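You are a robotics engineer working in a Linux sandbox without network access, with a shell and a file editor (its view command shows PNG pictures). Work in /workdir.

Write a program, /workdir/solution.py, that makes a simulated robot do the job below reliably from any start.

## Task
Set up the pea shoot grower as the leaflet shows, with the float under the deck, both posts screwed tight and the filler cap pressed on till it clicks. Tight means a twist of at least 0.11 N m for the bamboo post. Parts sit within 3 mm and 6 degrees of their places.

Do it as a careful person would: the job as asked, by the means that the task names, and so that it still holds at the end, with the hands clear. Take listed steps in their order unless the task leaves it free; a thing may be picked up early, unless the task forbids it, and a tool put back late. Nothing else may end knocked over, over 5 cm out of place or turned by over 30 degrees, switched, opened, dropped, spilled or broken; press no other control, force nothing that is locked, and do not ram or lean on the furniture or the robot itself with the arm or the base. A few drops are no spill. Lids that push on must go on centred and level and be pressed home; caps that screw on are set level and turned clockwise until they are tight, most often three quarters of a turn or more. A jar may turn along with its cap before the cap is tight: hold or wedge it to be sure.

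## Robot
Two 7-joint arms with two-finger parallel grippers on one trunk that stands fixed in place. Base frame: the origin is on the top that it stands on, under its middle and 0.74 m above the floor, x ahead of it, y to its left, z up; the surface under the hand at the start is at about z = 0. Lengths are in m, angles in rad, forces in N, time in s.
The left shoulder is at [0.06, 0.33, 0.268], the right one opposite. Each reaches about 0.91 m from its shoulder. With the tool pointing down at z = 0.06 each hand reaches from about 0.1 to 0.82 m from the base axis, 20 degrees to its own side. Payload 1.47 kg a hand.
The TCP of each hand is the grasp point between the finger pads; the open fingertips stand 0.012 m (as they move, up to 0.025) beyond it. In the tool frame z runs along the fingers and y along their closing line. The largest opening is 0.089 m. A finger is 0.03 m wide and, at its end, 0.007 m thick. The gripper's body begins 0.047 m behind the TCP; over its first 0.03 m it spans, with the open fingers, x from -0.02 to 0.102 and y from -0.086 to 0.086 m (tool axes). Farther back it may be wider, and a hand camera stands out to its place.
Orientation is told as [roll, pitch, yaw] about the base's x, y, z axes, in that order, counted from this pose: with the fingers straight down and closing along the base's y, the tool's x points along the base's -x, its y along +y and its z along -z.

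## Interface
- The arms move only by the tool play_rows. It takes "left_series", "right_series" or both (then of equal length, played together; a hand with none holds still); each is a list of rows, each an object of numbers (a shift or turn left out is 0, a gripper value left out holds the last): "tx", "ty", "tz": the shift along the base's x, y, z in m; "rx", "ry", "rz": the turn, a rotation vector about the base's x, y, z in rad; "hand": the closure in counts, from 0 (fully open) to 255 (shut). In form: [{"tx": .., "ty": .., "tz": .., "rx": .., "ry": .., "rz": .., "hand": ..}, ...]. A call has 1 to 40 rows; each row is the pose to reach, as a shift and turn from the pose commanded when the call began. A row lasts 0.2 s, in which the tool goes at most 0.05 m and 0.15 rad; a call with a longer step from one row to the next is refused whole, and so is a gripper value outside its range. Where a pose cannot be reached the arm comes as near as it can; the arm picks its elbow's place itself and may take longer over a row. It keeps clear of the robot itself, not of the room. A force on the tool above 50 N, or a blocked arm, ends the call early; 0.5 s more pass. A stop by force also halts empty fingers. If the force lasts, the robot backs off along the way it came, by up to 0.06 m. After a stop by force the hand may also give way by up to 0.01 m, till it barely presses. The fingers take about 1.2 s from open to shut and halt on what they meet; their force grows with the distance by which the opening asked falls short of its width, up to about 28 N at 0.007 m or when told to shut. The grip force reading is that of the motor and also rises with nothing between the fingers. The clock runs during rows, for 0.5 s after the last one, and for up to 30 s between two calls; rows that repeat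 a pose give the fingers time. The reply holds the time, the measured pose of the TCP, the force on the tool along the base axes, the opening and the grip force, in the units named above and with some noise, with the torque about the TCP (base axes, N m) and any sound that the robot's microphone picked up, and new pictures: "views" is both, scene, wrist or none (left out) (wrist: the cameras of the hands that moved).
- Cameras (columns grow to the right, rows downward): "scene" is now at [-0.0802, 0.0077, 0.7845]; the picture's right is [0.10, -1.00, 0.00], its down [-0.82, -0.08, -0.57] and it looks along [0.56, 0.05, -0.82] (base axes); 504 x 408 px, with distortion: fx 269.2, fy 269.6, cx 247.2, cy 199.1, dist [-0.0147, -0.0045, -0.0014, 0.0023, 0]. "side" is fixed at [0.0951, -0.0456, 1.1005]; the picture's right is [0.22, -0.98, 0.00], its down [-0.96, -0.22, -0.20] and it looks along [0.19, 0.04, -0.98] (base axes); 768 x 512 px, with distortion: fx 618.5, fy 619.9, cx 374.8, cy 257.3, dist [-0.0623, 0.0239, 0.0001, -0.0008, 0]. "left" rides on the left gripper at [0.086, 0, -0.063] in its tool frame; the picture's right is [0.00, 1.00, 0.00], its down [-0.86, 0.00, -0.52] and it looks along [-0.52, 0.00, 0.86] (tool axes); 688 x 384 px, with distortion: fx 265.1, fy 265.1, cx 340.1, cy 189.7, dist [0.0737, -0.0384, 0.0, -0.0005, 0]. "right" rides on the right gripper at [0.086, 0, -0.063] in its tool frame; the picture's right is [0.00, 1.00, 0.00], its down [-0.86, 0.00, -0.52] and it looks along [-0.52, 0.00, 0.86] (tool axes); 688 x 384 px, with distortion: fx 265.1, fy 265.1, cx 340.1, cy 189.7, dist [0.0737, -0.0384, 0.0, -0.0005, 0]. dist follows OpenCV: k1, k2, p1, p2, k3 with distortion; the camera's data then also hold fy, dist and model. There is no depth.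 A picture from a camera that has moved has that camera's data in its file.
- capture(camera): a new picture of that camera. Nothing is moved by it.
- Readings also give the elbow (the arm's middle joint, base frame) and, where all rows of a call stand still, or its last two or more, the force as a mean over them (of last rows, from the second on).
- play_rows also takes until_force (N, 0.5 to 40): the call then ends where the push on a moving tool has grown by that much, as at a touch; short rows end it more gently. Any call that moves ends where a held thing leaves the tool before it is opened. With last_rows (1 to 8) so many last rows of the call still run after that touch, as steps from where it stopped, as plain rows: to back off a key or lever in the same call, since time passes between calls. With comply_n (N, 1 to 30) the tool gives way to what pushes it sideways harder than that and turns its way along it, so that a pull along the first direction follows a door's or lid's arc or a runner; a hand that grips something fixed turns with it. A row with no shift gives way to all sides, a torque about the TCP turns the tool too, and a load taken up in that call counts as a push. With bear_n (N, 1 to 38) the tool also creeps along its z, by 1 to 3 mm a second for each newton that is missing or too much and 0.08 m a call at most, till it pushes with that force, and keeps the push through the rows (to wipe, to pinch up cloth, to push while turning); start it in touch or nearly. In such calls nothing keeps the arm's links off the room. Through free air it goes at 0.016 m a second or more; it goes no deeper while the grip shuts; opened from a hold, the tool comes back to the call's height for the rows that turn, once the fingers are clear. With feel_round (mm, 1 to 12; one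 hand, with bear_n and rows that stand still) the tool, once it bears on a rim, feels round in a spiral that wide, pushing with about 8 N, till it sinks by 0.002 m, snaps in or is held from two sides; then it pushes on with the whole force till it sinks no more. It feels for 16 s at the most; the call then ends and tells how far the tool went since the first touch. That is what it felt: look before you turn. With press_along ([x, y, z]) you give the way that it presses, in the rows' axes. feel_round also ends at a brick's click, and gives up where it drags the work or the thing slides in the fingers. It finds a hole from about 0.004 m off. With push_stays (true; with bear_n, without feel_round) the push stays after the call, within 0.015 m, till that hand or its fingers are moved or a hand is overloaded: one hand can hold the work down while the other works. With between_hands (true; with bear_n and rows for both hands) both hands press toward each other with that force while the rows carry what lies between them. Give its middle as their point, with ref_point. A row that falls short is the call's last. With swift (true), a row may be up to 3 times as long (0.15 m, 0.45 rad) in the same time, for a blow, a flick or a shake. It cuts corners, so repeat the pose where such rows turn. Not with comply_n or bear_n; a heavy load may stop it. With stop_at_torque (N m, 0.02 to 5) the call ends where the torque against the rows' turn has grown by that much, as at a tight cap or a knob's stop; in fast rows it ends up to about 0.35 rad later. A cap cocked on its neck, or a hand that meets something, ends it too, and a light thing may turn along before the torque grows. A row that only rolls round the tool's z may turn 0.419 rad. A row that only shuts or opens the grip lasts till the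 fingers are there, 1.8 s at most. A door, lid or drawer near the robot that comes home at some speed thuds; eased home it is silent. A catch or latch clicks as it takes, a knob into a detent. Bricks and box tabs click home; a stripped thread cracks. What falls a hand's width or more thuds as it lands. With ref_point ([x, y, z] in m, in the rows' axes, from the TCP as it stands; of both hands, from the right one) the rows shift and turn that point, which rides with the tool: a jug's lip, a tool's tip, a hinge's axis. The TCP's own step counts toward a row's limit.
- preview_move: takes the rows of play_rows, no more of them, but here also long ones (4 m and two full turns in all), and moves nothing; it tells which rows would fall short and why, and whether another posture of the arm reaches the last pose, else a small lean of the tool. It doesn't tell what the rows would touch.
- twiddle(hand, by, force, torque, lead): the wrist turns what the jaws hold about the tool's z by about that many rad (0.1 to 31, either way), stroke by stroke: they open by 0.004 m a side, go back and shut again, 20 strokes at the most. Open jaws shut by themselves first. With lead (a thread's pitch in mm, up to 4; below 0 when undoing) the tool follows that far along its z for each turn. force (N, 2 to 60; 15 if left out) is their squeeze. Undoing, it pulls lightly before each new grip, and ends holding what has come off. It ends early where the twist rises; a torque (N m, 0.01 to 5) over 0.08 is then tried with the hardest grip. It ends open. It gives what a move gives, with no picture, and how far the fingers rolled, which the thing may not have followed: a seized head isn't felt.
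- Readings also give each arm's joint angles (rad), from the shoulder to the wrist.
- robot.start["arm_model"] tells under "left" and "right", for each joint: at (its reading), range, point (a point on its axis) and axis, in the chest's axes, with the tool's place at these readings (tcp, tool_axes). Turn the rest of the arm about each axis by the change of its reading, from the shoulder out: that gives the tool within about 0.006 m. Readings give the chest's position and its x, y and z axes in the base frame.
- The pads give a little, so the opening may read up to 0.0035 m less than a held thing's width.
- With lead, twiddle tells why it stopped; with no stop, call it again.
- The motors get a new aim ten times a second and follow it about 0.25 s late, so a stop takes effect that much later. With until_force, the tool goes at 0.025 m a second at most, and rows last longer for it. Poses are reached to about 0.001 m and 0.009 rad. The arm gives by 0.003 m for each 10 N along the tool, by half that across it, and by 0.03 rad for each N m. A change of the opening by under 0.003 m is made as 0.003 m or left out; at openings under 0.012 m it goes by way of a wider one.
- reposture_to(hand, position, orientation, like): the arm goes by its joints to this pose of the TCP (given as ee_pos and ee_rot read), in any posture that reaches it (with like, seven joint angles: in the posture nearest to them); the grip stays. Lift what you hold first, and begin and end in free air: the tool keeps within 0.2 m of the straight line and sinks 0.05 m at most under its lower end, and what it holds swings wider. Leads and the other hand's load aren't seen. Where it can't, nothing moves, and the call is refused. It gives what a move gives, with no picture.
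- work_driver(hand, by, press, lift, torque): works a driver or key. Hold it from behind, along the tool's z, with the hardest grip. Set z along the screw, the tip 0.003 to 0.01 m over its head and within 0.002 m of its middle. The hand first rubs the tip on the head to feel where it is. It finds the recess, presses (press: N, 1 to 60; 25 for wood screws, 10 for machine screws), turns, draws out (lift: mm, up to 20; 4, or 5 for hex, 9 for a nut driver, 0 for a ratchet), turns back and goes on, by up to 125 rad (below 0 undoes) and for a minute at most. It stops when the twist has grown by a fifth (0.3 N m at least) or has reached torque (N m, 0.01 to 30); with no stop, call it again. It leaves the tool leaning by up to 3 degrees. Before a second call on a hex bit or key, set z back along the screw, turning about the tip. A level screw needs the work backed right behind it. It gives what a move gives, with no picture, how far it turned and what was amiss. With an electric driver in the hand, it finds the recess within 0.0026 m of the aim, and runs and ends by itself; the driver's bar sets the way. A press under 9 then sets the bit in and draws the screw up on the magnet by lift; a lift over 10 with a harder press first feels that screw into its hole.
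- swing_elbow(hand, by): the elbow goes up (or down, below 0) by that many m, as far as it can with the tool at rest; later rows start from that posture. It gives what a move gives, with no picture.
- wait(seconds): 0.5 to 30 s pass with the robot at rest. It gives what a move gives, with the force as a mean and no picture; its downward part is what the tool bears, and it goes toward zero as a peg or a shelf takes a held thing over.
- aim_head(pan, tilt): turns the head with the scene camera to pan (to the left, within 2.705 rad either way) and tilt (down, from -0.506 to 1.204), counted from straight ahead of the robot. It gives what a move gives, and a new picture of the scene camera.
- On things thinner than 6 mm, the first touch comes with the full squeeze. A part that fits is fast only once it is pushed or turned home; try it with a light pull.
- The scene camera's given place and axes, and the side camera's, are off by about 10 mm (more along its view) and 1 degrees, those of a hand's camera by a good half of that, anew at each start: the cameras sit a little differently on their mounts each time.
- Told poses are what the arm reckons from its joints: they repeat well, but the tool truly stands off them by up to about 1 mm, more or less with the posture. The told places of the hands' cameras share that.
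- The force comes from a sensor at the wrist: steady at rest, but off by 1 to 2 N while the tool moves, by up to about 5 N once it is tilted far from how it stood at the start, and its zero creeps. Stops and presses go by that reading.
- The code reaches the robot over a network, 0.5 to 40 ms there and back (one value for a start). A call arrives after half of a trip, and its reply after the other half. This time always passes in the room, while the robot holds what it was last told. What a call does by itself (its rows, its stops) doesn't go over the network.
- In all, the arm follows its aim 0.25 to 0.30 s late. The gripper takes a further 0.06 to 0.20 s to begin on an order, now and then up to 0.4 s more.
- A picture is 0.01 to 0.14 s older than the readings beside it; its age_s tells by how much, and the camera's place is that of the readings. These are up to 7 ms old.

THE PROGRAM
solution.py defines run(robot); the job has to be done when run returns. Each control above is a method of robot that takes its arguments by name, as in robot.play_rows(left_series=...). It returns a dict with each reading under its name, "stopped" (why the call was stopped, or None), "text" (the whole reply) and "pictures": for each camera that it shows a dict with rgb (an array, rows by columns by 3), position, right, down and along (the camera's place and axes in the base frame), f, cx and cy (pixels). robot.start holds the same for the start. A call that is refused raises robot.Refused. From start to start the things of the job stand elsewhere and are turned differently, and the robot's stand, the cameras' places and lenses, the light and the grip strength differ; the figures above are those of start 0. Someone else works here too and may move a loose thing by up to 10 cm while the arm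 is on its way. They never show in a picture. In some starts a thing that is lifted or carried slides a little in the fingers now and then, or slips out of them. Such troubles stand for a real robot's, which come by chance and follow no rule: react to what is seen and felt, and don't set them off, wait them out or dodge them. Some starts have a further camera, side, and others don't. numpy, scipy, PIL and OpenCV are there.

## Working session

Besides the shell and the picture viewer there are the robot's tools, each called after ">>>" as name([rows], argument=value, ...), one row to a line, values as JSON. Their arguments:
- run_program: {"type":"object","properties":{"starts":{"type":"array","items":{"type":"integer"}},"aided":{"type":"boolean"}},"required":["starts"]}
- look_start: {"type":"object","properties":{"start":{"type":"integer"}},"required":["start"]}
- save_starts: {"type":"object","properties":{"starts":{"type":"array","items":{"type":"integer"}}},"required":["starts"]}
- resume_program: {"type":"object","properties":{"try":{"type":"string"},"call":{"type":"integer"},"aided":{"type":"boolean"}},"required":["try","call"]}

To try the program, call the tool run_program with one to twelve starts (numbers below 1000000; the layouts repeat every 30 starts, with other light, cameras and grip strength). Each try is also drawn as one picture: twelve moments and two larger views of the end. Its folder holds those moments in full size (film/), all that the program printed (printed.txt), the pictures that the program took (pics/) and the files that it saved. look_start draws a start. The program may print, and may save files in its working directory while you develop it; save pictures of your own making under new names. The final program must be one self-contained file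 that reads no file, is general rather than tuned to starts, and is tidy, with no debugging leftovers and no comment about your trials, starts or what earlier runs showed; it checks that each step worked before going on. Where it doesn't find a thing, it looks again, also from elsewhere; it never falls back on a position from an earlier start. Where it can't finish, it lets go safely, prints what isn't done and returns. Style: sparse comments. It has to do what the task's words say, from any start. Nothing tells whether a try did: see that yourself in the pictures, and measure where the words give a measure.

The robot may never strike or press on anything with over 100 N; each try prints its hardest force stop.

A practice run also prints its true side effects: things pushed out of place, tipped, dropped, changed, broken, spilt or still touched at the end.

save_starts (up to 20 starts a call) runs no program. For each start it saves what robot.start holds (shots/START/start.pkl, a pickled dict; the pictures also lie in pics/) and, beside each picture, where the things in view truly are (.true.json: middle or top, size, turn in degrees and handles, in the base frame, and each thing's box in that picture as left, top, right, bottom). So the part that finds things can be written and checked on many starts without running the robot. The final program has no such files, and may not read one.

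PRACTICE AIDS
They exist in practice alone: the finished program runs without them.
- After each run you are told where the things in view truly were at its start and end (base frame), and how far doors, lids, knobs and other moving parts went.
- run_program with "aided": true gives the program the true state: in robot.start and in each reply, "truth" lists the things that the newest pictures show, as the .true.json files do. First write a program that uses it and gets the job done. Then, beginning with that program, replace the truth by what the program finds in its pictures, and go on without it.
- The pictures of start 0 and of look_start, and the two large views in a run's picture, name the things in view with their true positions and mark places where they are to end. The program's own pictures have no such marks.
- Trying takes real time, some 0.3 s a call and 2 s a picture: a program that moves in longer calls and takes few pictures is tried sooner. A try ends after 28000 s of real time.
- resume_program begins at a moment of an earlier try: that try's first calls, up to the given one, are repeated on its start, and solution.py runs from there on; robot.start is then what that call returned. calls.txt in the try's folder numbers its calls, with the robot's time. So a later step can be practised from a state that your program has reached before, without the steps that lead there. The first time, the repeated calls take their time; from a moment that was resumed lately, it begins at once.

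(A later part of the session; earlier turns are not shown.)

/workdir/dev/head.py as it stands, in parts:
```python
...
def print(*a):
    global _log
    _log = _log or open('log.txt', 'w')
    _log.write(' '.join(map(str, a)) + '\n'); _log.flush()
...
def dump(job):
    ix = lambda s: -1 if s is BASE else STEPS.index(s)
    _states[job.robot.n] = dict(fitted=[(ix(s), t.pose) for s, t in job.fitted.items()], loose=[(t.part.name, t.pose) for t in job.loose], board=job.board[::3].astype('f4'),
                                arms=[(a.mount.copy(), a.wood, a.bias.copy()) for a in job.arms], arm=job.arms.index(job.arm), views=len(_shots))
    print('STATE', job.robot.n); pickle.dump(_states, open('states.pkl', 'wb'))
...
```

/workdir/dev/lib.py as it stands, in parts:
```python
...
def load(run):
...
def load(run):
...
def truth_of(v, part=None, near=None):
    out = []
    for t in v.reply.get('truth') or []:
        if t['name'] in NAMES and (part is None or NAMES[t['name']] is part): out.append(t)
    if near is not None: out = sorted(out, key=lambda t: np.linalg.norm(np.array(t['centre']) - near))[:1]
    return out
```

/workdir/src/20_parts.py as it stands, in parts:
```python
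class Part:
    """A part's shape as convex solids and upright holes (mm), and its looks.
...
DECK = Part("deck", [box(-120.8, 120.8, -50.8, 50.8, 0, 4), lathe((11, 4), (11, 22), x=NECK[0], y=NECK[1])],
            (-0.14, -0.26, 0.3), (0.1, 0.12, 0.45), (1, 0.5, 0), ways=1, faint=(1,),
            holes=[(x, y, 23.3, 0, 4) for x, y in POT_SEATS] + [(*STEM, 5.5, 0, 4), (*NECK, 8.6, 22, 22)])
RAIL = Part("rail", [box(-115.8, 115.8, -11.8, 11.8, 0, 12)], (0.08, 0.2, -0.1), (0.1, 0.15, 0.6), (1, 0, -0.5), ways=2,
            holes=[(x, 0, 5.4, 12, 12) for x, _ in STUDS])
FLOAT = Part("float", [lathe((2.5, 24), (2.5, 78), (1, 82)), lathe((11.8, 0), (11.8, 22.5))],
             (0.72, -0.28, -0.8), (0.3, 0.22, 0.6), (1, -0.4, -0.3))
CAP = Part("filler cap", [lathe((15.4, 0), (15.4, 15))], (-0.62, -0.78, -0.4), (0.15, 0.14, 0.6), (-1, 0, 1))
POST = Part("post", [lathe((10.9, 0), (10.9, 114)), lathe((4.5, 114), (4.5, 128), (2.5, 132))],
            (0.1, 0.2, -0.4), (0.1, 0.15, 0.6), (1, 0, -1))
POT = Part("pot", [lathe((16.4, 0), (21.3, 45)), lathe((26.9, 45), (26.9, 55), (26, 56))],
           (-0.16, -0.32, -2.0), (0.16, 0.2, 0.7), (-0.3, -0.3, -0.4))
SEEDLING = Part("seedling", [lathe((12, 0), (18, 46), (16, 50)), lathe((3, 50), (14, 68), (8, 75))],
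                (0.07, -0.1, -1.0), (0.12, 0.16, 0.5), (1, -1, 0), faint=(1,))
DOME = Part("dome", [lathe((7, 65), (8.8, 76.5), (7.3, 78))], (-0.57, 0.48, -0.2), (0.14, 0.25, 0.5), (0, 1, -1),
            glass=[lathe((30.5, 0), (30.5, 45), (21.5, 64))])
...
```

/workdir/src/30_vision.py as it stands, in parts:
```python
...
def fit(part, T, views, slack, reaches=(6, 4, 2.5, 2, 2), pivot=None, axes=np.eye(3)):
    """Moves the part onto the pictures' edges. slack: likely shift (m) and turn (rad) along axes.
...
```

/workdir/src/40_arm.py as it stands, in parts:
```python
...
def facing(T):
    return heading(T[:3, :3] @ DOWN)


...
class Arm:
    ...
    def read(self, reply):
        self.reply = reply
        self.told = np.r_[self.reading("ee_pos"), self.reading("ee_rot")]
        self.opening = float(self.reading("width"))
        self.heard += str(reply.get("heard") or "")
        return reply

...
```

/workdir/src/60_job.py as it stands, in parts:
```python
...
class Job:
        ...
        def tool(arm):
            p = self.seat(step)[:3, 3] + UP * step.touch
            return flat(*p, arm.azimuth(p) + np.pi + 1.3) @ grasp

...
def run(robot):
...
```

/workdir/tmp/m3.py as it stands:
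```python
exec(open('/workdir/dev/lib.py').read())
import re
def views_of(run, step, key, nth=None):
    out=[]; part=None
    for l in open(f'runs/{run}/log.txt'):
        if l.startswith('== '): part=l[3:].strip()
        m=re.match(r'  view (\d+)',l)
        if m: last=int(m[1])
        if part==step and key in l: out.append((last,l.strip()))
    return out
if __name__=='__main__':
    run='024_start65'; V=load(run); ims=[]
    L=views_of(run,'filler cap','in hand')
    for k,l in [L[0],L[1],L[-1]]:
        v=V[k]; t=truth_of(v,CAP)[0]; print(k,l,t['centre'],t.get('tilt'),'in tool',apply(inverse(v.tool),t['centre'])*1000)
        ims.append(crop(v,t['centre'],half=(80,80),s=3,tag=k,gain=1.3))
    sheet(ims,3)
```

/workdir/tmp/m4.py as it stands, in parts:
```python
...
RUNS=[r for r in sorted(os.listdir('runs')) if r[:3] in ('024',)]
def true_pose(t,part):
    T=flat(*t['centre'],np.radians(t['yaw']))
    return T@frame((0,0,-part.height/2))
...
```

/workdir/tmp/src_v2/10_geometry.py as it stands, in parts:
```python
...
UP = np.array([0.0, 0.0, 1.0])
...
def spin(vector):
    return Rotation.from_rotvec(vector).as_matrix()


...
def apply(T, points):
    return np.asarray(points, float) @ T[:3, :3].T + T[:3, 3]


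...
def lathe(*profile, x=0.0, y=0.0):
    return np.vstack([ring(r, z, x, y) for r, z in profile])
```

```bash
cd /workdir && cat > tmp/m5.py <<'E'
exec(open('/workdir/tmp/m4.py').read().split("def one")[0])
def slides(run):
    V=load(run); out=[]
    for part in (FLOAT,CAP,POST,POT,SEEDLING,DOME,RAIL,DECK):
        zs=[]
        for k,l in views_of(run,part.name,'in hand'):
            v=V[k]; t=truth_of(v,part,apply(v.tool,(0,0,0.03)))
            if t: zs.append('%.0f(%s%s)'%((v.tool[2,3]-t[0]['centre'][2])*1000, l.split('[')[1].split(']')[0].split()[2], ' t%d'%t[0]['tilt'] if t[0].get('tilt') else ''))
        out.append(part.name[:4]+' '+' '.join(zs))
    return run[-2:]+' | '.join(out)
def data(run):
    V=load(run); out=[]
    for part in (CAP,DOME):
        for key in ('close look','in hand'):
            for k,l in views_of(run,part.name,key)[:3]:
                v=V[k]; t=truth_of(v,part,apply(v.tool,(0,0,0.04)))
                if t and t[0].get('tilt',0)<=1 and np.linalg.norm(np.array(t[0]['centre'])[:2]-v.tool[:2,3])<0.03: v.reply=None; out.append((part.name,key,v,true_pose(t[0],part),t[0]['size']))
    return out
with Pool(2) as P:
    print('\n'.join(P.map(slides,RUNS))); D=sum(P.map(data,RUNS),[])
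pickle.dump([(n,k,v,T) for n,k,v,T,s in D],open('tmp/capdome.pkl','wb')); print({n:s for n,k,v,T,s in D})
def ev(part):
    o=''
    for key in ('close look','in hand'):
        r=[]
        for n,k,v,T,_ in D:
            if n==part.name and k==key:
                F,s=fit(part,T,[v],[0.004,0.004,0.004,0,0,0],(4,3,2,2,2)); r.append(np.r_[(F-T)[:3,3]@spin(UP*facing(v.tool))*1000,s])
        o+=' %s %s'%(key,np.median(r,0))
    return o
for r,h in [(15.4,15),(15.1,15),(15.1,14.5),(14.9,14.5),(15.1,14)]:
    print('cap',r,h,ev(Part('filler cap',[lathe((r,0),(r,h))],CAP.colour,CAP.spread,CAP.hue)))
for prof in [((7,65),(8.8,76.5),(7.3,78)),((7,66),(8.8,76.5),(7.3,78)),((7,67),(8.8,76.5),(7.3,78)),((7,66),(8.8,77.5),(7.3,79)),((7,64),(8.8,76),(7.3,77))]:
    print('dome',prof,ev(Part('dome',[lathe(*prof)],DOME.colour,DOME.spread,DOME.hue)))
E
OMP_NUM_THREADS=1 python3 tmp/m5.py
```

```text
39floa 43(0. t1) | fill 23(0.7) | post 50(-0.5) 49(-0.9 t1) | pot 43(-0.2) 38(-0.1) 43(-0.3) | seed 25(-0.3) 26(-0.1) 26(4.9) 25(0.1 t2) | dome 52(-0.3 t1) 55(-0.1) 54(-0.1) | rail 21(0.2) 21(0.1) | deck 25(0.3 t1) 25(0.1)
40floa 40(0.) | fill 22(0.1) | post 51(-0.1) 51(-0.1) | pot 44(-0.1) 39(0.1 t1) 44(-0.3) | seed 26(-0.) 26(-0.) 25(0.8) | dome 54(0.1) 53(-0.1) 53(0.2) | rail 21(-0.3 t1) 21(-0.) | deck 25(0.1 t1) 25(-0.2)
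41floa 42(0.1) | fill 24(0.2) | post 50(-0.3 t1) 48(-0.4) | pot 41(-0.1) 38(-0.5 t1) 43(0.6) | seed  | dome  | rail  | deck 24(0.6 t1) 25(-0.1)
42floa 42(0.1 t1) | fill 23(0.2) | post 52(1.8) 49(-0.3 t1) | pot 43(0.3 t1) 40(0.5 t1) 41(-0.1) | seed 24(4.6 t1) 25(0. t1) 26(-0.1) 23(0.) | dome 54(0.1 t1) 52(-0.3) 52(-0.2) | rail 27(5.3 t4) 27(3.9 t2) 25(-0.2) | deck 24(-0.2 t1) 23(-0.3)
43floa 42(0.2) | fill 22(0.4) | post 52(0.7 t1) 48(-0.5) 48(-0.1) | pot 42(-0.2) 40(0.1) 44(0.2 t1) | seed 26(0.1) 27(-0.1) 26(4.4) | dome 53(-0.2) 54(0.2) 54(-0.1) | rail 21(0.4) 21(0.) | deck 24(-0.3) 24(-0.5)
44floa 44(-0.1 t1) | fill 24(0.2) 23(0.1 t1) | post 51(0.2) 52(-0.5) | pot 45(0.1) 40(0.1) 43(-0.) | seed 25(-0.) 24(0.3) | dome  | rail  | deck 24(0.1) 24(0.1) 22(-0.4 t2) 23(-0.1 t2) 24(-0.) 23(-0. t3) 25(-0.3) 25(-0.3)
45floa 44(0.) | fill 25(-0.3) 24(-0.2 t2) 25(-0.1 t4) 24(-0.1 t4) 24(-0.1 t4) | post 50(-0.5) 49(-0.3) | pot 45(5.5 t3) 45(0.2 t4) 45(0.2 t5) 44(4.) 44(-0.1 t1) 44(-0. t1) | seed 29(-0. t1) 25(-0.) 25(0.1) | dome 53(-0.4 t2) 53(-0.5) 52(-0.4) 53(-0.2) | rail 20(0.1) 20(-0.4) | deck 24(0.4 t1) 25(-0.3)
46floa 42(-0.1) | fill 23(0.1) | post 49(-0.1) 49(0.1 t1) | pot 44(-0.1) 39(-0.) 42(-0.2) | seed 24(1.) 26(-0. t1) 25(-0. t1) | dome 54(0.) 53(-0.1) 54(-0.) | rail 19(-0.4 t1) 18(-0.2 t1) | deck 25(0.1) 25(0.)
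65floa 43(0.1) | fill 22(2.8) 22(0. t2) 21(0. t2) 22(-0. t1) 22(-0. t1) 22(0. t1) 23(0.1) | post 50(-0. t1) 48(-0.3) | pot 44(-0.1) 40(-0.3) 43(4.1 t1) | seed 25(-0.) 27(-0.1 t1) 87(0.) | dome  | rail  | deck 24(1. t1) 25(-0.2)
66floa 45(0.1) | fill 24(-0.1) | post 49(-0.5) 50(-0.1 t1) | pot 45(0.1 t1) 41(0.1) 44(-0.4) | seed 26(-0.1) 26(-0.1 t1) 25(0.6) | dome 53(-0.4) 54(-0.2) 54(-0.2 t1) | rail 20(-0.4 t1) 21(-0.1 t1) | deck 26(-0. t1) 23(-1.7 t4) 24(0.9 t4) 25(0.6 t1) 25(0.1) 25(0.)
68floa 44(0.) | fill 27(0.3) | post 53(-0.6) 51(-0.5) | pot 44(-0.1) 40(-0.2) 44(-0.2) | seed 25(0.6 t1) 27(-0.1) 25(-0.1 t1) | dome 53(-0.) 53(-0.3) 53(-0.3) | rail 22(-0.5) 21(-0.2 t1) | deck 26(0.3 t1) 25(-0.1)
87floa 43(0.1) | fill 23(0.1) | post 49(-0.4 t1) 48(-0.4) | pot 43(-0.3 t1) 40(0.1) 43(-0.3) | seed 26(-0.3) 27(0.1 t1) 25(0.9 t1) | dome 53(-0.2) 52(-0.1) 54(-0.2) | rail 16(-0.2 t4) 12(-0.1 t2) 5(-0.5 t8) 19(-0.6 t1) 19(0.1) | deck 26(0.1 t1) 26(-0.4)
{'filler cap': [0.031, 0.031, 0.015], 'dome': [0.061, 0.061, 0.078]}
cap 15.4 15  close look [ 0.5  -0.11 -2.12  0.94] in hand [ 1.29 -0.29 -1.64  0.96]
cap 15.1 15  close look [-0.65 -0.1  -0.84  0.95] in hand [ 0.07 -0.34 -0.49  0.96]
cap 15.1 14.5  close look [-1.15 -0.08 -0.02  0.94] in hand [-0.65 -0.28  0.43  0.95]
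cap 14.9 14.5  close look [-1.91 -0.08  0.78  0.95] in hand [-1.43 -0.31  1.1   0.95]
cap 15.1 14  close look [-1.64 -0.07  0.79  0.95] in hand [-1.59 -0.26  1.32  0.96]
dome ((7, 65), (8.8, 76.5), (7.3, 78))  close look [-1.24  0.31 -0.14  1.  ] in hand [-1.42  0.45  0.34  0.82]
dome ((7, 66), (8.8, 76.5), (7.3, 78))  close look [-1.35  0.31 -0.03  0.91] in hand [-1.11  0.52  0.06  0.63]
dome ((7, 67), (8.8, 76.5), (7.3, 78))  close look [-1.32  0.31 -0.04  0.8 ] in hand [-0.85  0.45 -0.05  0.58]
dome ((7, 66), (8.8, 77.5), (7.3, 79))  close look [-1.47  0.3  -0.86  1.  ] in hand [-1.9   0.44 -0.27  0.89]
dome ((7, 64), (8.8, 76), (7.3, 77))  close look [-0.78  0.31 -0.07  1.  ] in hand [-1.2   0.41  0.72  1.  ]
```

```bash
cd /workdir && cat > dev/part.sh <<'E'
#!/bin/bash
# part.sh RUN 'step name' [lines]
awk -v k="== $2" '/^== /{f=($0==k)} f' runs/$1/log.txt | grep -v -E "^  view|cand|STATE|^    |loose" | sed -E "s/ j \[[^]]*\]//; s/M \[[^]]*\]//; s/play_rows //; s/_series': / /; s/\{'stopped': .stopped in row ([0-9]+) \([a-z ]*\): (.{22}).*/STOP \1 \2/; s/, 'views': 'wrist'//; s/ \| yaw/ y/; s/'until_force': /uf/; s/[{}']//g" | cut -c1-150 | head -${3:-60}
E
chmod +x dev/part.sh; for r in 42 45 87; do echo "=========== $r"; dev/part.sh 024_start$r rail 42 | grep -v -E "track|plan"; done
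```

```text
=========== 42
== rail
#296 t778 right 23 -> [0.3746, -0.2963, 0.2977] [0.0, -0.002, -1.436] F [-0.1, 0.0, 0.0]  w 0.0259 0.0 
#297 t780 right 8 -> [0.3594, -0.4013, 0.3298] [0.004, 0.004, -0.593] F [0.1, -0.1, 0.0]  w 0.0259 0.0 
#299 t784 left 14 -> [0.3346, 0.0112, 0.2036] [0.004, 0.501, 1.841] F [-0.16, 0.51, -0.97]  w 0.0888 0.0 
#301 t789 left 24 -> [0.3292, 0.3505, 0.077] [0.002, 0.031, -1.693] F [-0.3, 0.7, -0.3]  w 0.0384 0.0 
#302 t791 left 4 -> [0.3288, 0.3753, 0.0668] [-0.004, 0.002, -1.463] F [-0.11, 0.68, -0.16]  w 0.0384 0.1 
  close look [330.2 356.9 11.4 y 96.4 tilt 0.13,-0.33] share 0.95 colour 0.72 moved 0.6
#303 t792 left 1 -> [0.3276, 0.3763, 0.0548] [-0.004, 0.01, -1.454] F [-0.3, 0.5, -0.1]  w 0.0384 0.0 
#304 t794 left 5, uf4 -> [0.3288, 0.3753, 0.0381] [-0.004, 0.009, -1.454] F [-0.1, 0.6, -0.2]  w 0.0384 0.1 
#305 t795 left 2 -> [0.3289, 0.3753, 0.0381] [-0.004, 0.01, -1.454] F [-0.06, 0.57, -0.11]  w 0.024 26.4 
#306 t797 left 25 -> [0.3287, 0.3754, 0.1798] [-0.002, 0.009, -1.454] F [-0.3, 0.6, -0.6]  w 0.0 19.5 STOP 5 the held thing left th
rail: stopped in row 5 (left hand): the held thing left the tool; the commanded pose is now the measured one
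#307 t798 left 4 -> [0.3289, 0.3752, 0.23] [-0.004, 0.009, -1.454] F [-0.1, 0.6, -0.2]  w 0.0 19.1 
#308 t803 left 19 -> [0.4012, 0.3293, 0.2799] [0.002, 0.001, 2.899] F [-0.39, 0.5, -0.24]  w 0.0888 0.1 
#309 t806 left 14 -> [0.3301, 0.3288, 0.2804] [0.0, 0.398, 1.576] F [-0.52, 0.76, -0.55]  w 0.0888 0.0 
#311 t810 left 11 -> [0.3337, 0.0132, 0.2037] [0.007, 0.501, 1.827] F [-0.34, 0.26, -0.85]  w 0.0888 0.1 
#313 t816 left 26 -> [0.3484, 0.386, 0.0693] [-0.005, -0.005, -1.738] F [-0.09, 0.69, -0.14]  w 0.0377 0.0 
  close look [343.1 368.0 11.3 y 80.4 tilt -0.06,-0.41] share 0.97 colour 0.75 moved 0.8
#314 t816 left 1 -> [0.3479, 0.3866, 0.0572] [-0.007, 0.004, -1.74] F [0.0, 0.6, -0.3]  w 0.0377 0.1 
#315 t818 left 5, uf4 -> [0.3462, 0.3867, 0.0384] [0.0, 0.005, -1.731] F [-0.1, 0.5, -0.1]  w 0.0377 0.1 
#316 t820 left 2 -> [0.3464, 0.3866, 0.0385] [0.005, 0.007, -1.732] F [-0.18, 0.45, 0.01]  w 0.024 26.3 
#317 t825 left 24 -> [0.3462, 0.0444, 0.2407] [0.0, -0.002, -2.881] F [-1.34, 0.79, -0.74]  w 0.024 25.7 
  in hand [-0.1  0.6  5.3] [-0.1  2.4 -0.4] share 0.56
#318 t826 left 3 -> [0.3479, 0.0458, 0.2434] [0.011, -0.04, -2.892] F [-0.09, 0.34, -0.69]  w 0.024 25.8 
  in hand [ 0.3 -0.6  3.9] [0.1 2.1 0.3] share 0.76
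#319 t827 left 1 -> [0.3484, 0.0459, 0.2443] [-0.004, -0.084, -2.882] F [-0.2, 0.5, -0.8]  w 0.024 25.2 
#320 t832 left 19, uf3.5 -> [0.3485, 0.0457, 0.2193] [0.007, -0.078, -2.884] F [-0.4, 0.7, -0.1]  w 0.024 25.6 STOP 19 the force on the tool 
  lowered to [0.2 -0.4 -1.5 y -0.1 tilt -0.05,0.05]
#321 t833 left 3 -> [0.3483, 0.0458, 0.2196] [0.009, -0.075, -2.883] F [-0.27, 0.71, 0.79]  w 0.024 25.4 
  in hand [ 0.  -0.  -0.2] [ 0.  -0.1 -0. ] share 0.76
  highest -0.9
#322 t834 left 2 -> [0.3481, 0.0459, 0.2193] [0.009, -0.075, -2.883] F [-0.3, 0.64, -0.08]  w 0.0319 0.1 
#323 t836 left 5 -> [0.3477, 0.0457, 0.262] [0.009, -0.075, -2.883] F [-0.24, 0.57, 0.03]  w 0.0319 0.0 
=========== 45
== rail
#260 t752 right 14 -> [0.359, -0.401, 0.3294] [0.007, 0.002, -0.601] F [0.2, 0.0, -0.6]  w 0.0252 0.0 
#262 t755 left 16 -> [0.3043, 0.0601, 0.1733] [-0.002, 0.503, 2.168] F [0.0, 0.09, 0.32]  w 0.0884 0.1 
#264 t761 left 23 -> [0.3413, 0.3469, 0.07] [0.001, -0.005, -1.676] F [0.03, 0.17, 0.23]  w 0.0377 0.1 
  close look [341.3 328.0 11.9 y 84.1 tilt -0.00,-0.61] share 0.97 colour 0.70 moved 0.5
#265 t762 left 1 -> [0.3429, 0.3483, 0.0574] [0.007, 0.016, -1.677] F [-0.1, 0.2, 0.3]  w 0.0377 0.0 
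#266 t764 left 5, uf4 -> [0.3418, 0.3477, 0.0388] [-0.002, 0.004, -1.677] F [-0.1, 0.3, 0.3]  w 0.0377 0.0 
#267 t765 left 2 -> [0.3419, 0.3474, 0.0388] [-0.002, 0.007, -1.677] F [0.0, 0.17, 0.51]  w 0.0241 23.5 
#268 t766 left 25 -> [0.3413, 0.347, 0.1506] [0.002, 0.009, -1.676] F [-0.4, 0.5, 0.3]  w 0.0 18.4 STOP 4 the held thing left th
rail: stopped in row 4 (left hand): the held thing left the tool; the commanded pose is now the measured one
#269 t768 left 4 -> [0.3412, 0.3468, 0.2012] [0.004, 0.009, -1.676] F [0.2, 0.0, 0.3]  w 0.0 18.7 
#270 t772 left 17 -> [0.3987, 0.3294, 0.2801] [-0.003, -0.001, 2.897] F [-0.04, 0.11, 0.66]  w 0.0887 0.1 
#271 t775 left 14 -> [0.3284, 0.3311, 0.2801] [0.002, 0.4, 1.572] F [-0.24, 0.13, 0.4]  w 0.0887 0.1 
#273 t779 left 10 -> [0.3045, 0.0613, 0.1742] [-0.003, 0.497, 2.159] F [0.22, -0.33, 0.29]  w 0.0887 0.0 
#275 t781 left 10 -> [0.3401, 0.3103, 0.0683] [0.007, 0.004, 1.4] F [0.37, 0.47, 0.2]  w 0.038 0.1 
  close look [344.8 330.2 11.9 y 80.4 tilt 0.02,0.39] share 0.96 colour 0.67 moved 0.4
#276 t782 left 1 -> [0.3413, 0.3112, 0.0566] [-0.002, 0.0, 1.401] F [0.0, 0.2, 0.6]  w 0.038 0.1 
#277 t784 left 5, uf4 -> [0.3398, 0.311, 0.0382] [-0.002, 0.01, 1.401] F [-0.1, 0.1, 0.5]  w 0.038 0.0 
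#278 t785 left 2 -> [0.3398, 0.311, 0.0383] [-0.002, 0.01, 1.401] F [0.01, 0.07, 0.64]  w 0.0241 22.5 
#279 t791 left 24 -> [0.3543, -0.0467, 0.2406] [-0.003, 0.002, 0.595] F [0.02, 0.06, -0.17]  w 0.0241 22.5 
  in hand [0.1 0.1 0.1] [-0.  -0.2  0.2] share 0.68
#280 t791 left 1 -> [0.3541, -0.0476, 0.2412] [-0.002, 0.002, 0.595] F [0.1, 0.1, -0.2]  w 0.0241 23.0 
#281 t796 left 22, uf3.5 -> [0.3541, -0.0476, 0.2135] [-0.002, 0.005, 0.596] F [-0.1, 0.9, 1.1]  w 0.0241 22.4 STOP 21 the force on the tool 
  lowered to [0.5 0.1 -1.0 y 179.9 tilt 0.02,0.05]
#282 t797 left 3 -> [0.3541, -0.0476, 0.2135] [-0.002, 0.005, 0.596] F [-0.18, 0.7, 1.07]  w 0.0241 22.8 
  in hand [-0.   0.1 -0.4] [ 0.  -0.2 -0.1] share 0.74
  highest -0.1
#283 t799 left 2 -> [0.354, -0.0476, 0.2134] [-0.007, -0.002, 0.595] F [0.13, 0.39, 0.62]  w 0.0319 0.0 
#284 t800 left 6 -> [0.3538, -0.0478, 0.262] [-0.007, -0.002, 0.595] F [-0.06, 0.26, 0.53]  w 0.0319 0.1 
  CHECK flat [-0.2 0.2 0.0 y -0.4 tilt 0.00,0.00] share 0.86 colour 0.14
#286 t804 left 18 -> [0.3056, 0.0619, 0.1737] [0.004, 0.499, 2.173] F [0.08, 0.24, 0.32]  w 0.0887 0.2 
#287 t806 left 4 -> [0.3051, 0.0616, 0.2238] [0.004, 0.499, 2.173] F [-0.1, 0.2, 0.5]  w 0.0887 0.1 
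=========== 87
== rail
#224 t663 right 23 -> [0.3725, -0.2381, 0.2924] [0.002, 0.0, -1.541] F [0.1, 0.1, -0.2]  w 0.0252 0.0 
#225 t665 right 9 -> [0.3594, -0.3996, 0.3301] [0.002, -0.004, -0.593] F [0.1, 0.3, -0.6]  w 0.0252 0.0 
#227 t669 left 13 -> [0.3183, 0.1483, 0.2035] [0.003, 0.502, 1.777] F [0.5, -0.38, 0.08]  w 0.0888 0.0 
#229 t675 left 27 -> [0.3211, 0.4447, 0.0642] [0.003, 0.002, -1.914] F [0.26, 0.08, -0.4]  w 0.0377 0.0 
  close look [318.3 423.6 5.9 y 69.9 tilt 0.37,0.87] share 0.51 colour 0.60 moved 4.2
#230 t676 left 1 -> [0.3249, 0.4434, 0.0523] [-0.007, -0.014, -1.914] F [0.0, -0.1, -0.3]  w 0.0377 0.1 
#231 t677 left 6, uf4 -> [0.3248, 0.4434, 0.0305] [0.003, -0.019, -1.923] F [0.0, -0.2, 0.2]  w 0.0377 0.1 
#232 t679 left 2 -> [0.3249, 0.4434, 0.0307] [0.003, -0.017, -1.923] F [-0.02, 0.0, 0.24]  w 0.0239 19.7 
#233 t684 left 22 -> [0.3322, 0.1789, 0.2405] [-0.004, -0.001, -2.939] F [0.15, -0.04, -0.91]  w 0.0239 19.3 
  in hand [ 0.   0.3 -0.2] [0.  4.8 0.5] share 0.38
#234 t685 left 3 -> [0.3338, 0.1795, 0.2354] [0.004, -0.089, -2.932] F [-0.15, 0.04, -0.62]  w 0.0239 20.0 
  in hand [-0.2  0.  -0.1] [ 0.  -0.1  0. ] share 0.41
#235 t686 left 1 -> [0.3335, 0.1797, 0.2361] [0.003, -0.078, -2.932] F [-0.2, 0.2, -0.3]  w 0.0239 19.7 
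#236 t691 left 21, uf3.5 -> [0.333, 0.1799, 0.2062] [0.005, -0.092, -2.932] F [0.2, 0.2, 2.0]  w 0.0239 19.6 
  lowered to [-0.8 0.5 -3.5 y -0.1 tilt 0.43,-0.05]
#237 t692 left 3 -> [0.333, 0.18, 0.2063] [0.005, -0.092, -2.932] F [0.18, 0.18, 1.66]  w 0.0239 19.7 
  in hand [-0.  -0.3 -0.5] [-0.  -3.6  0.2] share 0.29
rail: it is not in the fingers as it should be
#238 t697 left 20 -> [0.3249, 0.4446, 0.0509] [0.004, -0.098, -1.911] F [-0.1, -0.6, -0.7]  w 0.0239 19.6 
#239 t698 left 1 -> [0.3233, 0.4463, 0.052] [0.004, -0.098, -1.911] F [-0.2, -0.1, -0.6]  w 0.0239 19.8 
#240 t701 left 23, uf3.5 -> [0.3242, 0.4458, 0.0355] [0.004, -0.098, -1.913] F [-0.2, -0.2, 0.3]  w 0.0239 19.5 STOP 14 the force on the tool 
  lowered to [0.4 0.1 8.5 y 0.1 tilt -0.13,0.05]
#241 t702 left 2 -> [0.3243, 0.4459, 0.0355] [0.004, -0.098, -1.913] F [-0.03, -0.07, -0.28]  w 0.0316 0.1 
#242 t704 left 6 -> [0.3243, 0.4452, 0.0915] [0.004, -0.098, -1.913] F [0.02, -0.21, -0.11]  w 0.0316 0.0 
#243 t708 left 15 -> [0.3999, 0.3305, 0.2805] [0.005, -0.002, 2.899] F [-0.19, -0.13, -0.19]  w 0.0888 0.1 
#244 t711 left 14 -> [0.3289, 0.332, 0.2801] [0.002, 0.403, 1.576] F [0.21, 0.2, -0.32]  w 0.0888 0.0 
#246 t714 left 7 -> [0.3178, 0.1474, 0.2037] [0.002, 0.492, 1.775] F [0.4, -0.88, -0.39]  w 0.0888 0.0 
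#248 t720 left 28 -> [0.312, 0.4166, 0.0638] [-0.004, 0.002, -1.894] F [0.47, 0.39, -0.97]  w 0.0377 0.1 
  close look [308.2 396.2 8.0 y 70.3 tilt -0.84,-1.76] share 0.88 colour 0.75 moved 1.8
#249 t721 left 1 -> [0.313, 0.4143, 0.0522] [0.002, 0.038, -1.911] F [0.0, -0.1, -0.4]  w 0.0377 0.0 
#250 t723 left 5, uf4 -> [0.3133, 0.4143, 0.0352] [0.007, 0.03, -1.911] F [-0.1, -0.2, -0.1]  w 0.0377 0.0 
#251 t724 left 2 -> [0.3133, 0.4143, 0.0351] [0.007, 0.03, -1.911] F [-0.06, -0.27, -0.28]  w 0.0239 19.2 
#252 t729 left 22 -> [0.3323, 0.1796, 0.2401] [-0.005, -0.004, -2.932] F [0.1, -0.03, -0.71]  w 0.0239 19.2 
```

```bash
cd /workdir && cat > tmp/m6.py <<'E'
exec(open('/workdir/tmp/m5.py').read().split("def data")[0])
RUNS=[r for r in sorted(os.listdir('runs')) if r[:3] in ('016',)]
with Pool(2) as P: print('\n'.join(P.map(slides,RUNS)))
E
OMP_NUM_THREADS=1 python3 tmp/m6.py; dev/part.sh 024_start44 deck 70 | grep -v plan; dev/part.sh 024_start66 deck 50 | grep -v -E "plan|track"
```

```text
33floa 43(0.) | fill 20(-0.2) 21(0.1 t1) 21(0.1) 21(0.3 t1) | post 52(-0.4 t1) 50(-0.5 t1) | pot 44(-0.1) 41(-0.3) 43(-0.4 t1) | seed 26(-0.2) 26(-0.1) 26(0.6) | dome 54(-0.1) 53(-0.2) 52(-0.1 t1) | rail 21(0.2) 21(0.2 t1) 21(0. t1) 20(0.1 t1) 20(0.1 t1) | deck 26(0.1) 27(-0. t1) 26(-0.1 t1) 25(-0.3 t4) 24(0.1 t1)
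34floa 44(-0.) | fill 19(0.2 t1) | post 51(-0.2 t1) 49(0.3) | pot 44(-0.2) 41(-0.3) 44(-0.1) | seed 25(0.7) 26(-0.1) 25(-0.1) | dome 51(0. t3) 50(-0. t3) 51(-0. t3) 50(0. t3) 50(-0.1 t3) 51(0.4) 51(0.1) | rail 24(3.6 t3) 23(-0.3 t1) | deck 26(0.5 t1) 27(0.1 t1) 27(-0.1 t2) 26(-0.2) 25(0.5 t1)
35floa 43(0.1) | fill  | post  | pot  | seed  | dome  | rail  | deck 25(0.8)
36floa 44(0.1) 44(0.1) 44(0. t1) 44(-0. t1) 44(-0. t1) 43(0. t1) 43(0. t1) 44(-0. t1) 44(-0.) 44(0. t1) 44(0.) 44(0.1 t1) 44(-0.) 43(0. t1) 44(0.1 t1) 44(-0. t1) | fill  | post  | pot  | seed  | dome  | rail  | deck 
37floa 43(0.1) | fill 14(-2.3) | post 54(0.8) 51(-0.1) | pot 44(-0.) 42(-0.2) 45(0.4 t1) 43(-0.4) | seed 25(0.8) 26(0.7) 26(0.7) | dome 53(0.1) 52(-0.2) 51(-0.5 t2) | rail 20(-0.1) | deck 25(5.6 t1) 25(-0.3 t1)
38floa 45(-0.2) | fill 22(0.2) | post 51(-0.2 t1) 50(-0.5) | pot 43(-0.2 t1) 39(0.1) 43(0.5) | seed 24(-0.3 t1) 25(-0.1) | dome  | rail  | deck 26(0.2)
49floa 45(-0.1) | fill 23(0.5) | post 50(-0.1) 48(0.2) | pot 43(-0.1) 40(0.) 42(-0.2) | seed 26(-0.1) 27(-0.) 24(3.7) | dome 52(0.1) 52(-0.1) 51(-0.1) | rail 19(0.6 t1) | deck 24(0.2)
57floa 43(0.2) | fill 20(0.4) 20(-0.) 20(0.1) 24(4.1 t2) | post  | pot  | seed  | dome  | rail  | deck 25(0.2 t1)
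== deck
#39 t103 left 12 -> [0.3704, 0.3289, 0.0918] [-0.002, -0.15, -2.49] F [-0.1, 0.66, -0.13]  w 0.0359 0.0 
  close look [398.3 287.8 20.1 y -90.8 tilt 0.68,-0.04] share 0.95 colour 0.74 moved 0.6
#40 t104 left 1 -> [0.3722, 0.3277, 0.0797] [-0.009, -0.157, -2.489] F [-0.2, 0.3, 0.1]  w 0.0359 0.0 
#41 t106 left 7, uf4 -> [0.3705, 0.3277, 0.0555] [-0.009, -0.157, -2.49] F [-0.3, 0.1, 0.1]  w 0.0359 0.1 
#42 t108 left 2 -> [0.3706, 0.3276, 0.0555] [-0.007, -0.155, -2.49] F [-0.35, 0.01, 0.13]  w 0.0237 27.8 
#43 t114 left 30 -> [0.399, -0.0334, 0.1352] [-0.007, -0.154, 1.246] F [0.2, -0.31, -1.35]  w 0.0237 28.9 
  in hand [-0.1  0.8  0.1] [-0.2  0.1  0.1] share 0.91
  track trough [352.1 -14.7 0.0 y 122.8 tilt 0.00,0.00] share 0.60 moved 0.2
#44 t115 left 1 -> [0.4001, -0.0323, 0.1354] [-0.002, -0.143, 1.238] F [0.1, -0.4, -1.1]  w 0.0237 28.4 
#45 t120 left 27, uf3.5 -> [0.4007, -0.0329, 0.107] [-0.004, -0.143, 1.238] F [0.0, 0.1, -0.4]  w 0.0237 27.9 STOP 22 the force on the tool 
  lowered to [-0.8 -0.5 6.8 y 0.0 tilt 0.10,-0.21]
#46 t121 left 5 -> [0.4002, -0.0322, 0.1353] [-0.002, -0.143, 1.238] F [0.15, -0.13, -1.27]  w 0.0237 27.5 
  in hand [ 0.1 -0.   0.1] [ 0.1 -0.7  0.1] share 0.89
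  track trough [352.2 -14.6 -0.1 y 122.7 tilt 0.00,0.00] share 0.49 moved 0.1
#47 t122 left 1 -> [0.3991, -0.0319, 0.1367] [-0.005, -0.134, 1.237] F [0.2, -0.3, -1.3]  w 0.0237 27.9 
#48 t128 left 28, uf3.5 -> [0.3989, -0.0306, 0.1018] [0.005, -0.134, 1.241] F [0.2, -0.2, -0.3]  w 0.0237 27.2 STOP 27 the force on the tool 
  lowered to [1.0 -0.2 1.8 y 0.0 tilt -0.28,-0.31]
#49 t129 left 3 -> [0.3986, -0.0306, 0.1018] [0.003, -0.136, 1.243] F [0.09, -0.31, 0.35]  w 0.0237 28.4 
  in hand [ 0.1  0.  -0.4] [-0.7 -1.8  0.3] share 0.87
  highest 7.7
#50 t131 left 6 -> [0.3991, -0.031, 0.1353] [-0.003, -0.136, 1.243] F [0.07, -0.23, -1.23]  w 0.0237 27.2 
  in hand [-0.1  0.  -0.1] [-0.1  0.1 -0. ] share 0.91
  track trough [352.0 -14.3 -0.2 y 122.8 tilt 0.00,0.00] share 0.61 moved 0.4
#51 t132 left 1 -> [0.4013, -0.0327, 0.136] [-0.012, -0.11, 1.245] F [0.2, -0.3, -1.4]  w 0.0237 27.5 
#52 t137 left 28, uf3.5 -> [0.4018, -0.0331, 0.1069] [-0.012, -0.105, 1.243] F [0.0, 0.0, -0.5]  w 0.0237 27.8 STOP 22 the force on the tool 
  lowered to [-0.6 -0.9 7.4 y -0.1 tilt -0.12,-0.14]
#53 t138 left 5 -> [0.4012, -0.0325, 0.136] [-0.011, -0.105, 1.243] F [0.02, -0.22, -1.24]  w 0.0237 28.0 
  in hand [ 0. -0. -0.] [ 0.3 -0.5  0.1] share 0.88
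  track trough [351.9 -14.3 0.1 y 122.7 tilt 0.00,0.00] share 0.58 moved 0.1
#54 t139 left 1 -> [0.3978, -0.0323, 0.1363] [-0.014, -0.096, 1.25] F [0.2, -0.2, -1.3]  w 0.0237 28.1 
#55 t145 left 28, uf3.5 -> [0.3977, -0.0324, 0.1031] [-0.005, -0.096, 1.252] F [0.0, -0.3, -1.0]  w 0.0237 27.7 STOP 25 the force on the tool 
  lowered to [-0.1 1.1 3.3 y 0.3 tilt -0.21,-0.30]
#56 t146 left 6 -> [0.3985, -0.0319, 0.1368] [-0.007, -0.094, 1.252] F [-0.06, -0.27, -1.25]  w 0.0237 28.3 
  in hand [-0.  0. -0.] [-0.5  1.6  0.5] share 0.87
  track trough [351.9 -14.2 0.1 y 122.7 tilt 0.00,0.00] share 0.58 moved 0.0
#57 t147 left 1 -> [0.4015, -0.0309, 0.1378] [-0.017, -0.121, 1.262] F [0.0, -0.4, -1.3]  w 0.0237 28.0 
#58 t152 left 29, uf3.5 -> [0.4008, -0.0312, 0.1066] [-0.021, -0.118, 1.253] F [0.3, -0.1, -0.2]  w 0.0237 27.9 STOP 23 the force on the tool 
  lowered to [-0.3 0.2 6.7 y -0.2 tilt 0.29,-0.24]
#59 t154 left 6 -> [0.4004, -0.0307, 0.1368] [-0.019, -0.118, 1.253] F [0.27, -0.24, -1.16]  w 0.0237 27.8 
deck: it does not go onto its seat
#60 t160 left 27 -> [0.3701, 0.328, 0.0794] [-0.031, -0.134, -2.471] F [-0.4, 0.0, -1.4]  w 0.0237 27.1 
#61 t161 left 1 -> [0.37, 0.3272, 0.0808] [-0.019, -0.133, -2.473] F [-0.2, 0.1, -1.2]  w 0.0237 27.7 
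#62 t165 left 23, uf3.5 -> [0.3705, 0.3284, 0.0548] [-0.019, -0.134, -2.471] F [-0.6, -0.1, 0.4]  w 0.0237 27.9 STOP 20 the force on the tool 
  lowered to [-0.5 0.7 0.0 y -0.0 tilt -0.27,-0.32]
#63 t167 left 2 -> [0.37, 0.3283, 0.0549] [-0.026, -0.129, -2.47] F [-0.18, -0.06, 0.11]  w 0.0299 0.0 
#64 t169 left 6 -> [0.3704, 0.3285, 0.1064] [-0.03, -0.133, -2.47] F [-0.24, 0.13, 0.04]  w 0.0299 0.0 
#65 t171 left 10 -> [0.4, 0.3285, 0.2796] [0.003, 0.002, 2.902] F [-0.07, -0.01, 0.22]  w 0.0889 0.3 
#66 t175 left 14 -> [0.3308, 0.33, 0.2808] [0.0, 0.394, 1.569] F [-0.28, 0.97, 0.39]  w 0.0889 0.0 
#68 t184 left 20 -> [0.3152, -0.0391, 0.1731] [0.003, 0.505, -2.566] F [0.73, -0.59, -0.02]  w 0.0889 0.0 
  track trough [351.8 -14.5 0.0 y 122.8 tilt 0.00,0.00] share 0.91 moved 0.3
#70 t189 left 23 -> [0.3646, 0.2834, 0.1018] [-0.001, 0.199, 0.984] F [-0.3, 0.3, -0.1]  w 0.0356 0.1 
#71 t191 left 5 -> [0.3714, 0.3295, 0.0912] [-0.004, 0.145, 0.632] F [-0.1, 0.39, -0.01]  w 0.0356 0.1 
  close look [396.9 288.3 20.4 y -92.0 tilt -0.52,-0.12] share 0.98 colour 0.74 moved 0.9
#72 t191 left 1 -> [0.3704, 0.3285, 0.0789] [-0.002, 0.145, 0.632] F [-0.1, 0.2, 0.0]  w 0.0356 0.0 
#73 t193 left 6, uf4 -> [0.3703, 0.3288, 0.0567] [-0.002, 0.145, 0.632] F [-0.1, 0.2, -0.1]  w 0.0356 0.1 
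#74 t195 left 2 -> [0.3706, 0.3283, 0.0568] [-0.002, 0.145, 0.632] F [-0.17, 0.06, 0.09]  w 0.0237 28.2 
#75 t201 left 29 -> [0.3911, 0.0609, 0.2065] [0.002, 0.147, -2.96] F [0.1, 0.3, -1.0]  w 0.0237 27.6 
#76 t205 left 16 -> [0.3989, -0.0336, 0.1355] [-0.002, 0.15, -1.897] F [0.26, -0.31, -1.45]  w 0.0237 28.0 
  in hand [ 0.2  0.2 -0.3] [-0.1 -0.1  0. ] share 0.76
  track trough [351.8 -14.5 -0.0 y 122.8 tilt 0.00,0.00] share 0.89 moved 0.0
#77 t206 left 1 -> [0.3989, -0.0335, 0.1361] [-0.002, 0.15, -1.897] F [0.2, -0.3, -1.0]  w 0.0237 28.1 
#78 t212 left 27, uf3.5 -> [0.3992, -0.0338, 0.1001] [-0.002, 0.15, -1.897] F [0.3, -0.4, -0.2]  w 0.0237 27.4 STOP 27 the force on the tool 
  lowered to [-0.7 -0.0 -1.1 y 0.2 tilt -0.07,-0.27]
#79 t213 left 3 -> [0.3992, -0.0338, 0.1001] [-0.002, 0.15, -1.897] F [0.06, -0.16, 0.11]  w 0.0237 27.8 
  in hand [-2.1 -0.9 -0.3] [-0.4  0.8  0.2] share 0.69
  highest -0.1
#80 t214 left 2 -> [0.3992, -0.0339, 0.1] [0.0, 0.15, -1.897] F [0.1, -0.24, -0.02]  w 0.0299 0.1 
== deck
#38 t104 left 12 -> [0.4119, 0.3892, 0.091] [0.0, 0.152, 0.534] F [0.36, 0.37, 0.24]  w 0.0357 0.0 
  close look [435.5 347.5 20.8 y -97.9 tilt -0.24,-0.09] share 0.94 colour 0.75 moved 1.6
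#39 t105 left 1 -> [0.4119, 0.39, 0.0791] [-0.001, 0.143, 0.523] F [0.3, -0.2, 0.3]  w 0.0357 0.1 
#40 t106 left 6, uf4 -> [0.4124, 0.3898, 0.0567] [-0.002, 0.143, 0.532] F [0.1, -0.1, 0.4]  w 0.0357 0.2 
#41 t108 left 2 -> [0.4124, 0.3898, 0.0566] [-0.002, 0.143, 0.532] F [0.09, -0.12, 0.45]  w 0.0235 24.3 
#42 t113 left 23 -> [0.2687, -0.0088, 0.1351] [0.003, 0.145, 1.88] F [0.17, -0.25, -0.76]  w 0.0235 23.5 
  in hand [ 0.2  0.5 -0. ] [ 0.  -0.3  0.1] share 0.81
#43 t114 left 1 -> [0.2696, -0.0079, 0.1367] [-0.002, 0.155, 1.878] F [-0.1, 0.3, -0.4]  w 0.0235 23.6 
#44 t120 left 28, uf3.5 -> [0.2692, -0.0096, 0.1023] [-0.009, 0.154, 1.881] F [-0.1, -0.4, 0.9]  w 0.0241 24.2 STOP 26 the force on the tool 
  lowered to [0.7 -1.2 2.0 y -0.1 tilt -0.44,-0.22]
#45 t121 left 3 -> [0.2692, -0.0096, 0.1024] [-0.003, 0.161, 1.885] F [-0.76, 0.13, 1.5]  w 0.0241 24.0 
  in hand [-0.5 -0.6 -1.7] [ 1.3 -2.3  0.6] share 0.66
  highest 6.7
#46 t123 left 6 -> [0.2701, -0.0085, 0.1352] [0.003, 0.154, 1.883] F [0.14, -0.01, -0.74]  w 0.0241 23.8 
  in hand [0.8 0.7 0.9] [ 1.1 -1.8  0.2] share 0.79
#47 t124 left 3 -> [0.2697, -0.0061, 0.1354] [0.04, 0.228, 1.901] F [0.25, -0.21, -0.64]  w 0.0241 23.3 
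  in hand [-0.2  0.   0.6] [ 0.3 -0.1  0.1] share 0.81
#48 t125 left 1 -> [0.271, -0.0083, 0.1363] [0.05, 0.227, 1.902] F [0.1, 0.0, -0.7]  w 0.0241 23.8 
#49 t130 left 28, uf3.5 -> [0.2732, -0.0075, 0.1082] [0.047, 0.227, 1.903] F [0.0, 0.3, 1.2]  w 0.0241 24.1 STOP 22 the force on the tool 
  lowered to [1.6 0.3 7.9 y 0.2 tilt -0.13,-0.02]
#50 t132 left 5 -> [0.2725, -0.0072, 0.1352] [0.051, 0.227, 1.902] F [0.13, 0.08, -0.56]  w 0.0241 24.1 
  in hand [-0.  -0.   0.1] [ 0.1 -0.4  0.2] share 0.82
#51 t132 left 1 -> [0.268, -0.0063, 0.1368] [0.054, 0.234, 1.904] F [0.2, -0.1, -0.8]  w 0.0241 24.2 
#52 t138 left 29, uf3.5 -> [0.2687, -0.0069, 0.1057] [0.059, 0.237, 1.911] F [0.1, -3.2, 0.0]  w 0.0235 23.6 STOP 24 the force on the tool 
  lowered to [0.1 -0.8 5.3 y 0.3 tilt 0.20,0.37]
#53 t138 left 1 -> [0.2682, -0.0068, 0.1074] [0.045, 0.237, 1.901] F [-0.1, -3.6, -0.4]  w 0.0235 23.8 
#54 t140 left 8, uf3.5 -> [0.2686, -0.0065, 0.1041] [0.044, 0.239, 1.895] F [0.7, -1.7, -1.1]  w 0.0235 24.2 STOP 4 the force on the tool 
  lowered to [0.2 0.4 4.4 y -0.4 tilt -0.51,-0.07]
#55 t141 left 1 -> [0.2704, -0.0083, 0.1052] [0.05, 0.23, 1.899] F [0.0, 0.2, 0.7]  w 0.0235 23.9 
#56 t142 left 7, uf3.5 -> [0.2699, -0.008, 0.1001] [0.05, 0.232, 1.913] F [0.1, -0.4, 1.2]  w 0.0241 23.7 STOP 6 the force on the tool 
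  lowered to [0.4 1.1 0.1 y 0.6 tilt 0.00,-0.17]
#57 t144 left 3 -> [0.2699, -0.0082, 0.1001] [0.053, 0.23, 1.912] F [-0.97, 0.12, 1.74]  w 0.0241 24.6 
  in hand [-0.8 -0.7  0. ] [-0.   0.1  0.6] share 0.71
  highest -0.1
#58 t145 left 2 -> [0.2692, -0.0079, 0.0998] [0.058, 0.229, 1.907] F [-0.27, -0.06, 0.85]  w 0.0304 0.1 
#59 t147 left 6 -> [0.27, -0.0083, 0.1512] [0.058, 0.229, 1.907] F [0.07, 0.1, 0.62]  w 0.0304 0.1 
#61 t149 left 9 -> [0.3329, 0.0467, 0.1734] [-0.003, 0.501, 1.215] F [0.25, 0.1, 0.46]  w 0.0887 0.0 
  CHECK flat [1.0 -0.2 0.0 y -0.0 tilt 0.00,0.00] share 0.96 colour 0.64
```

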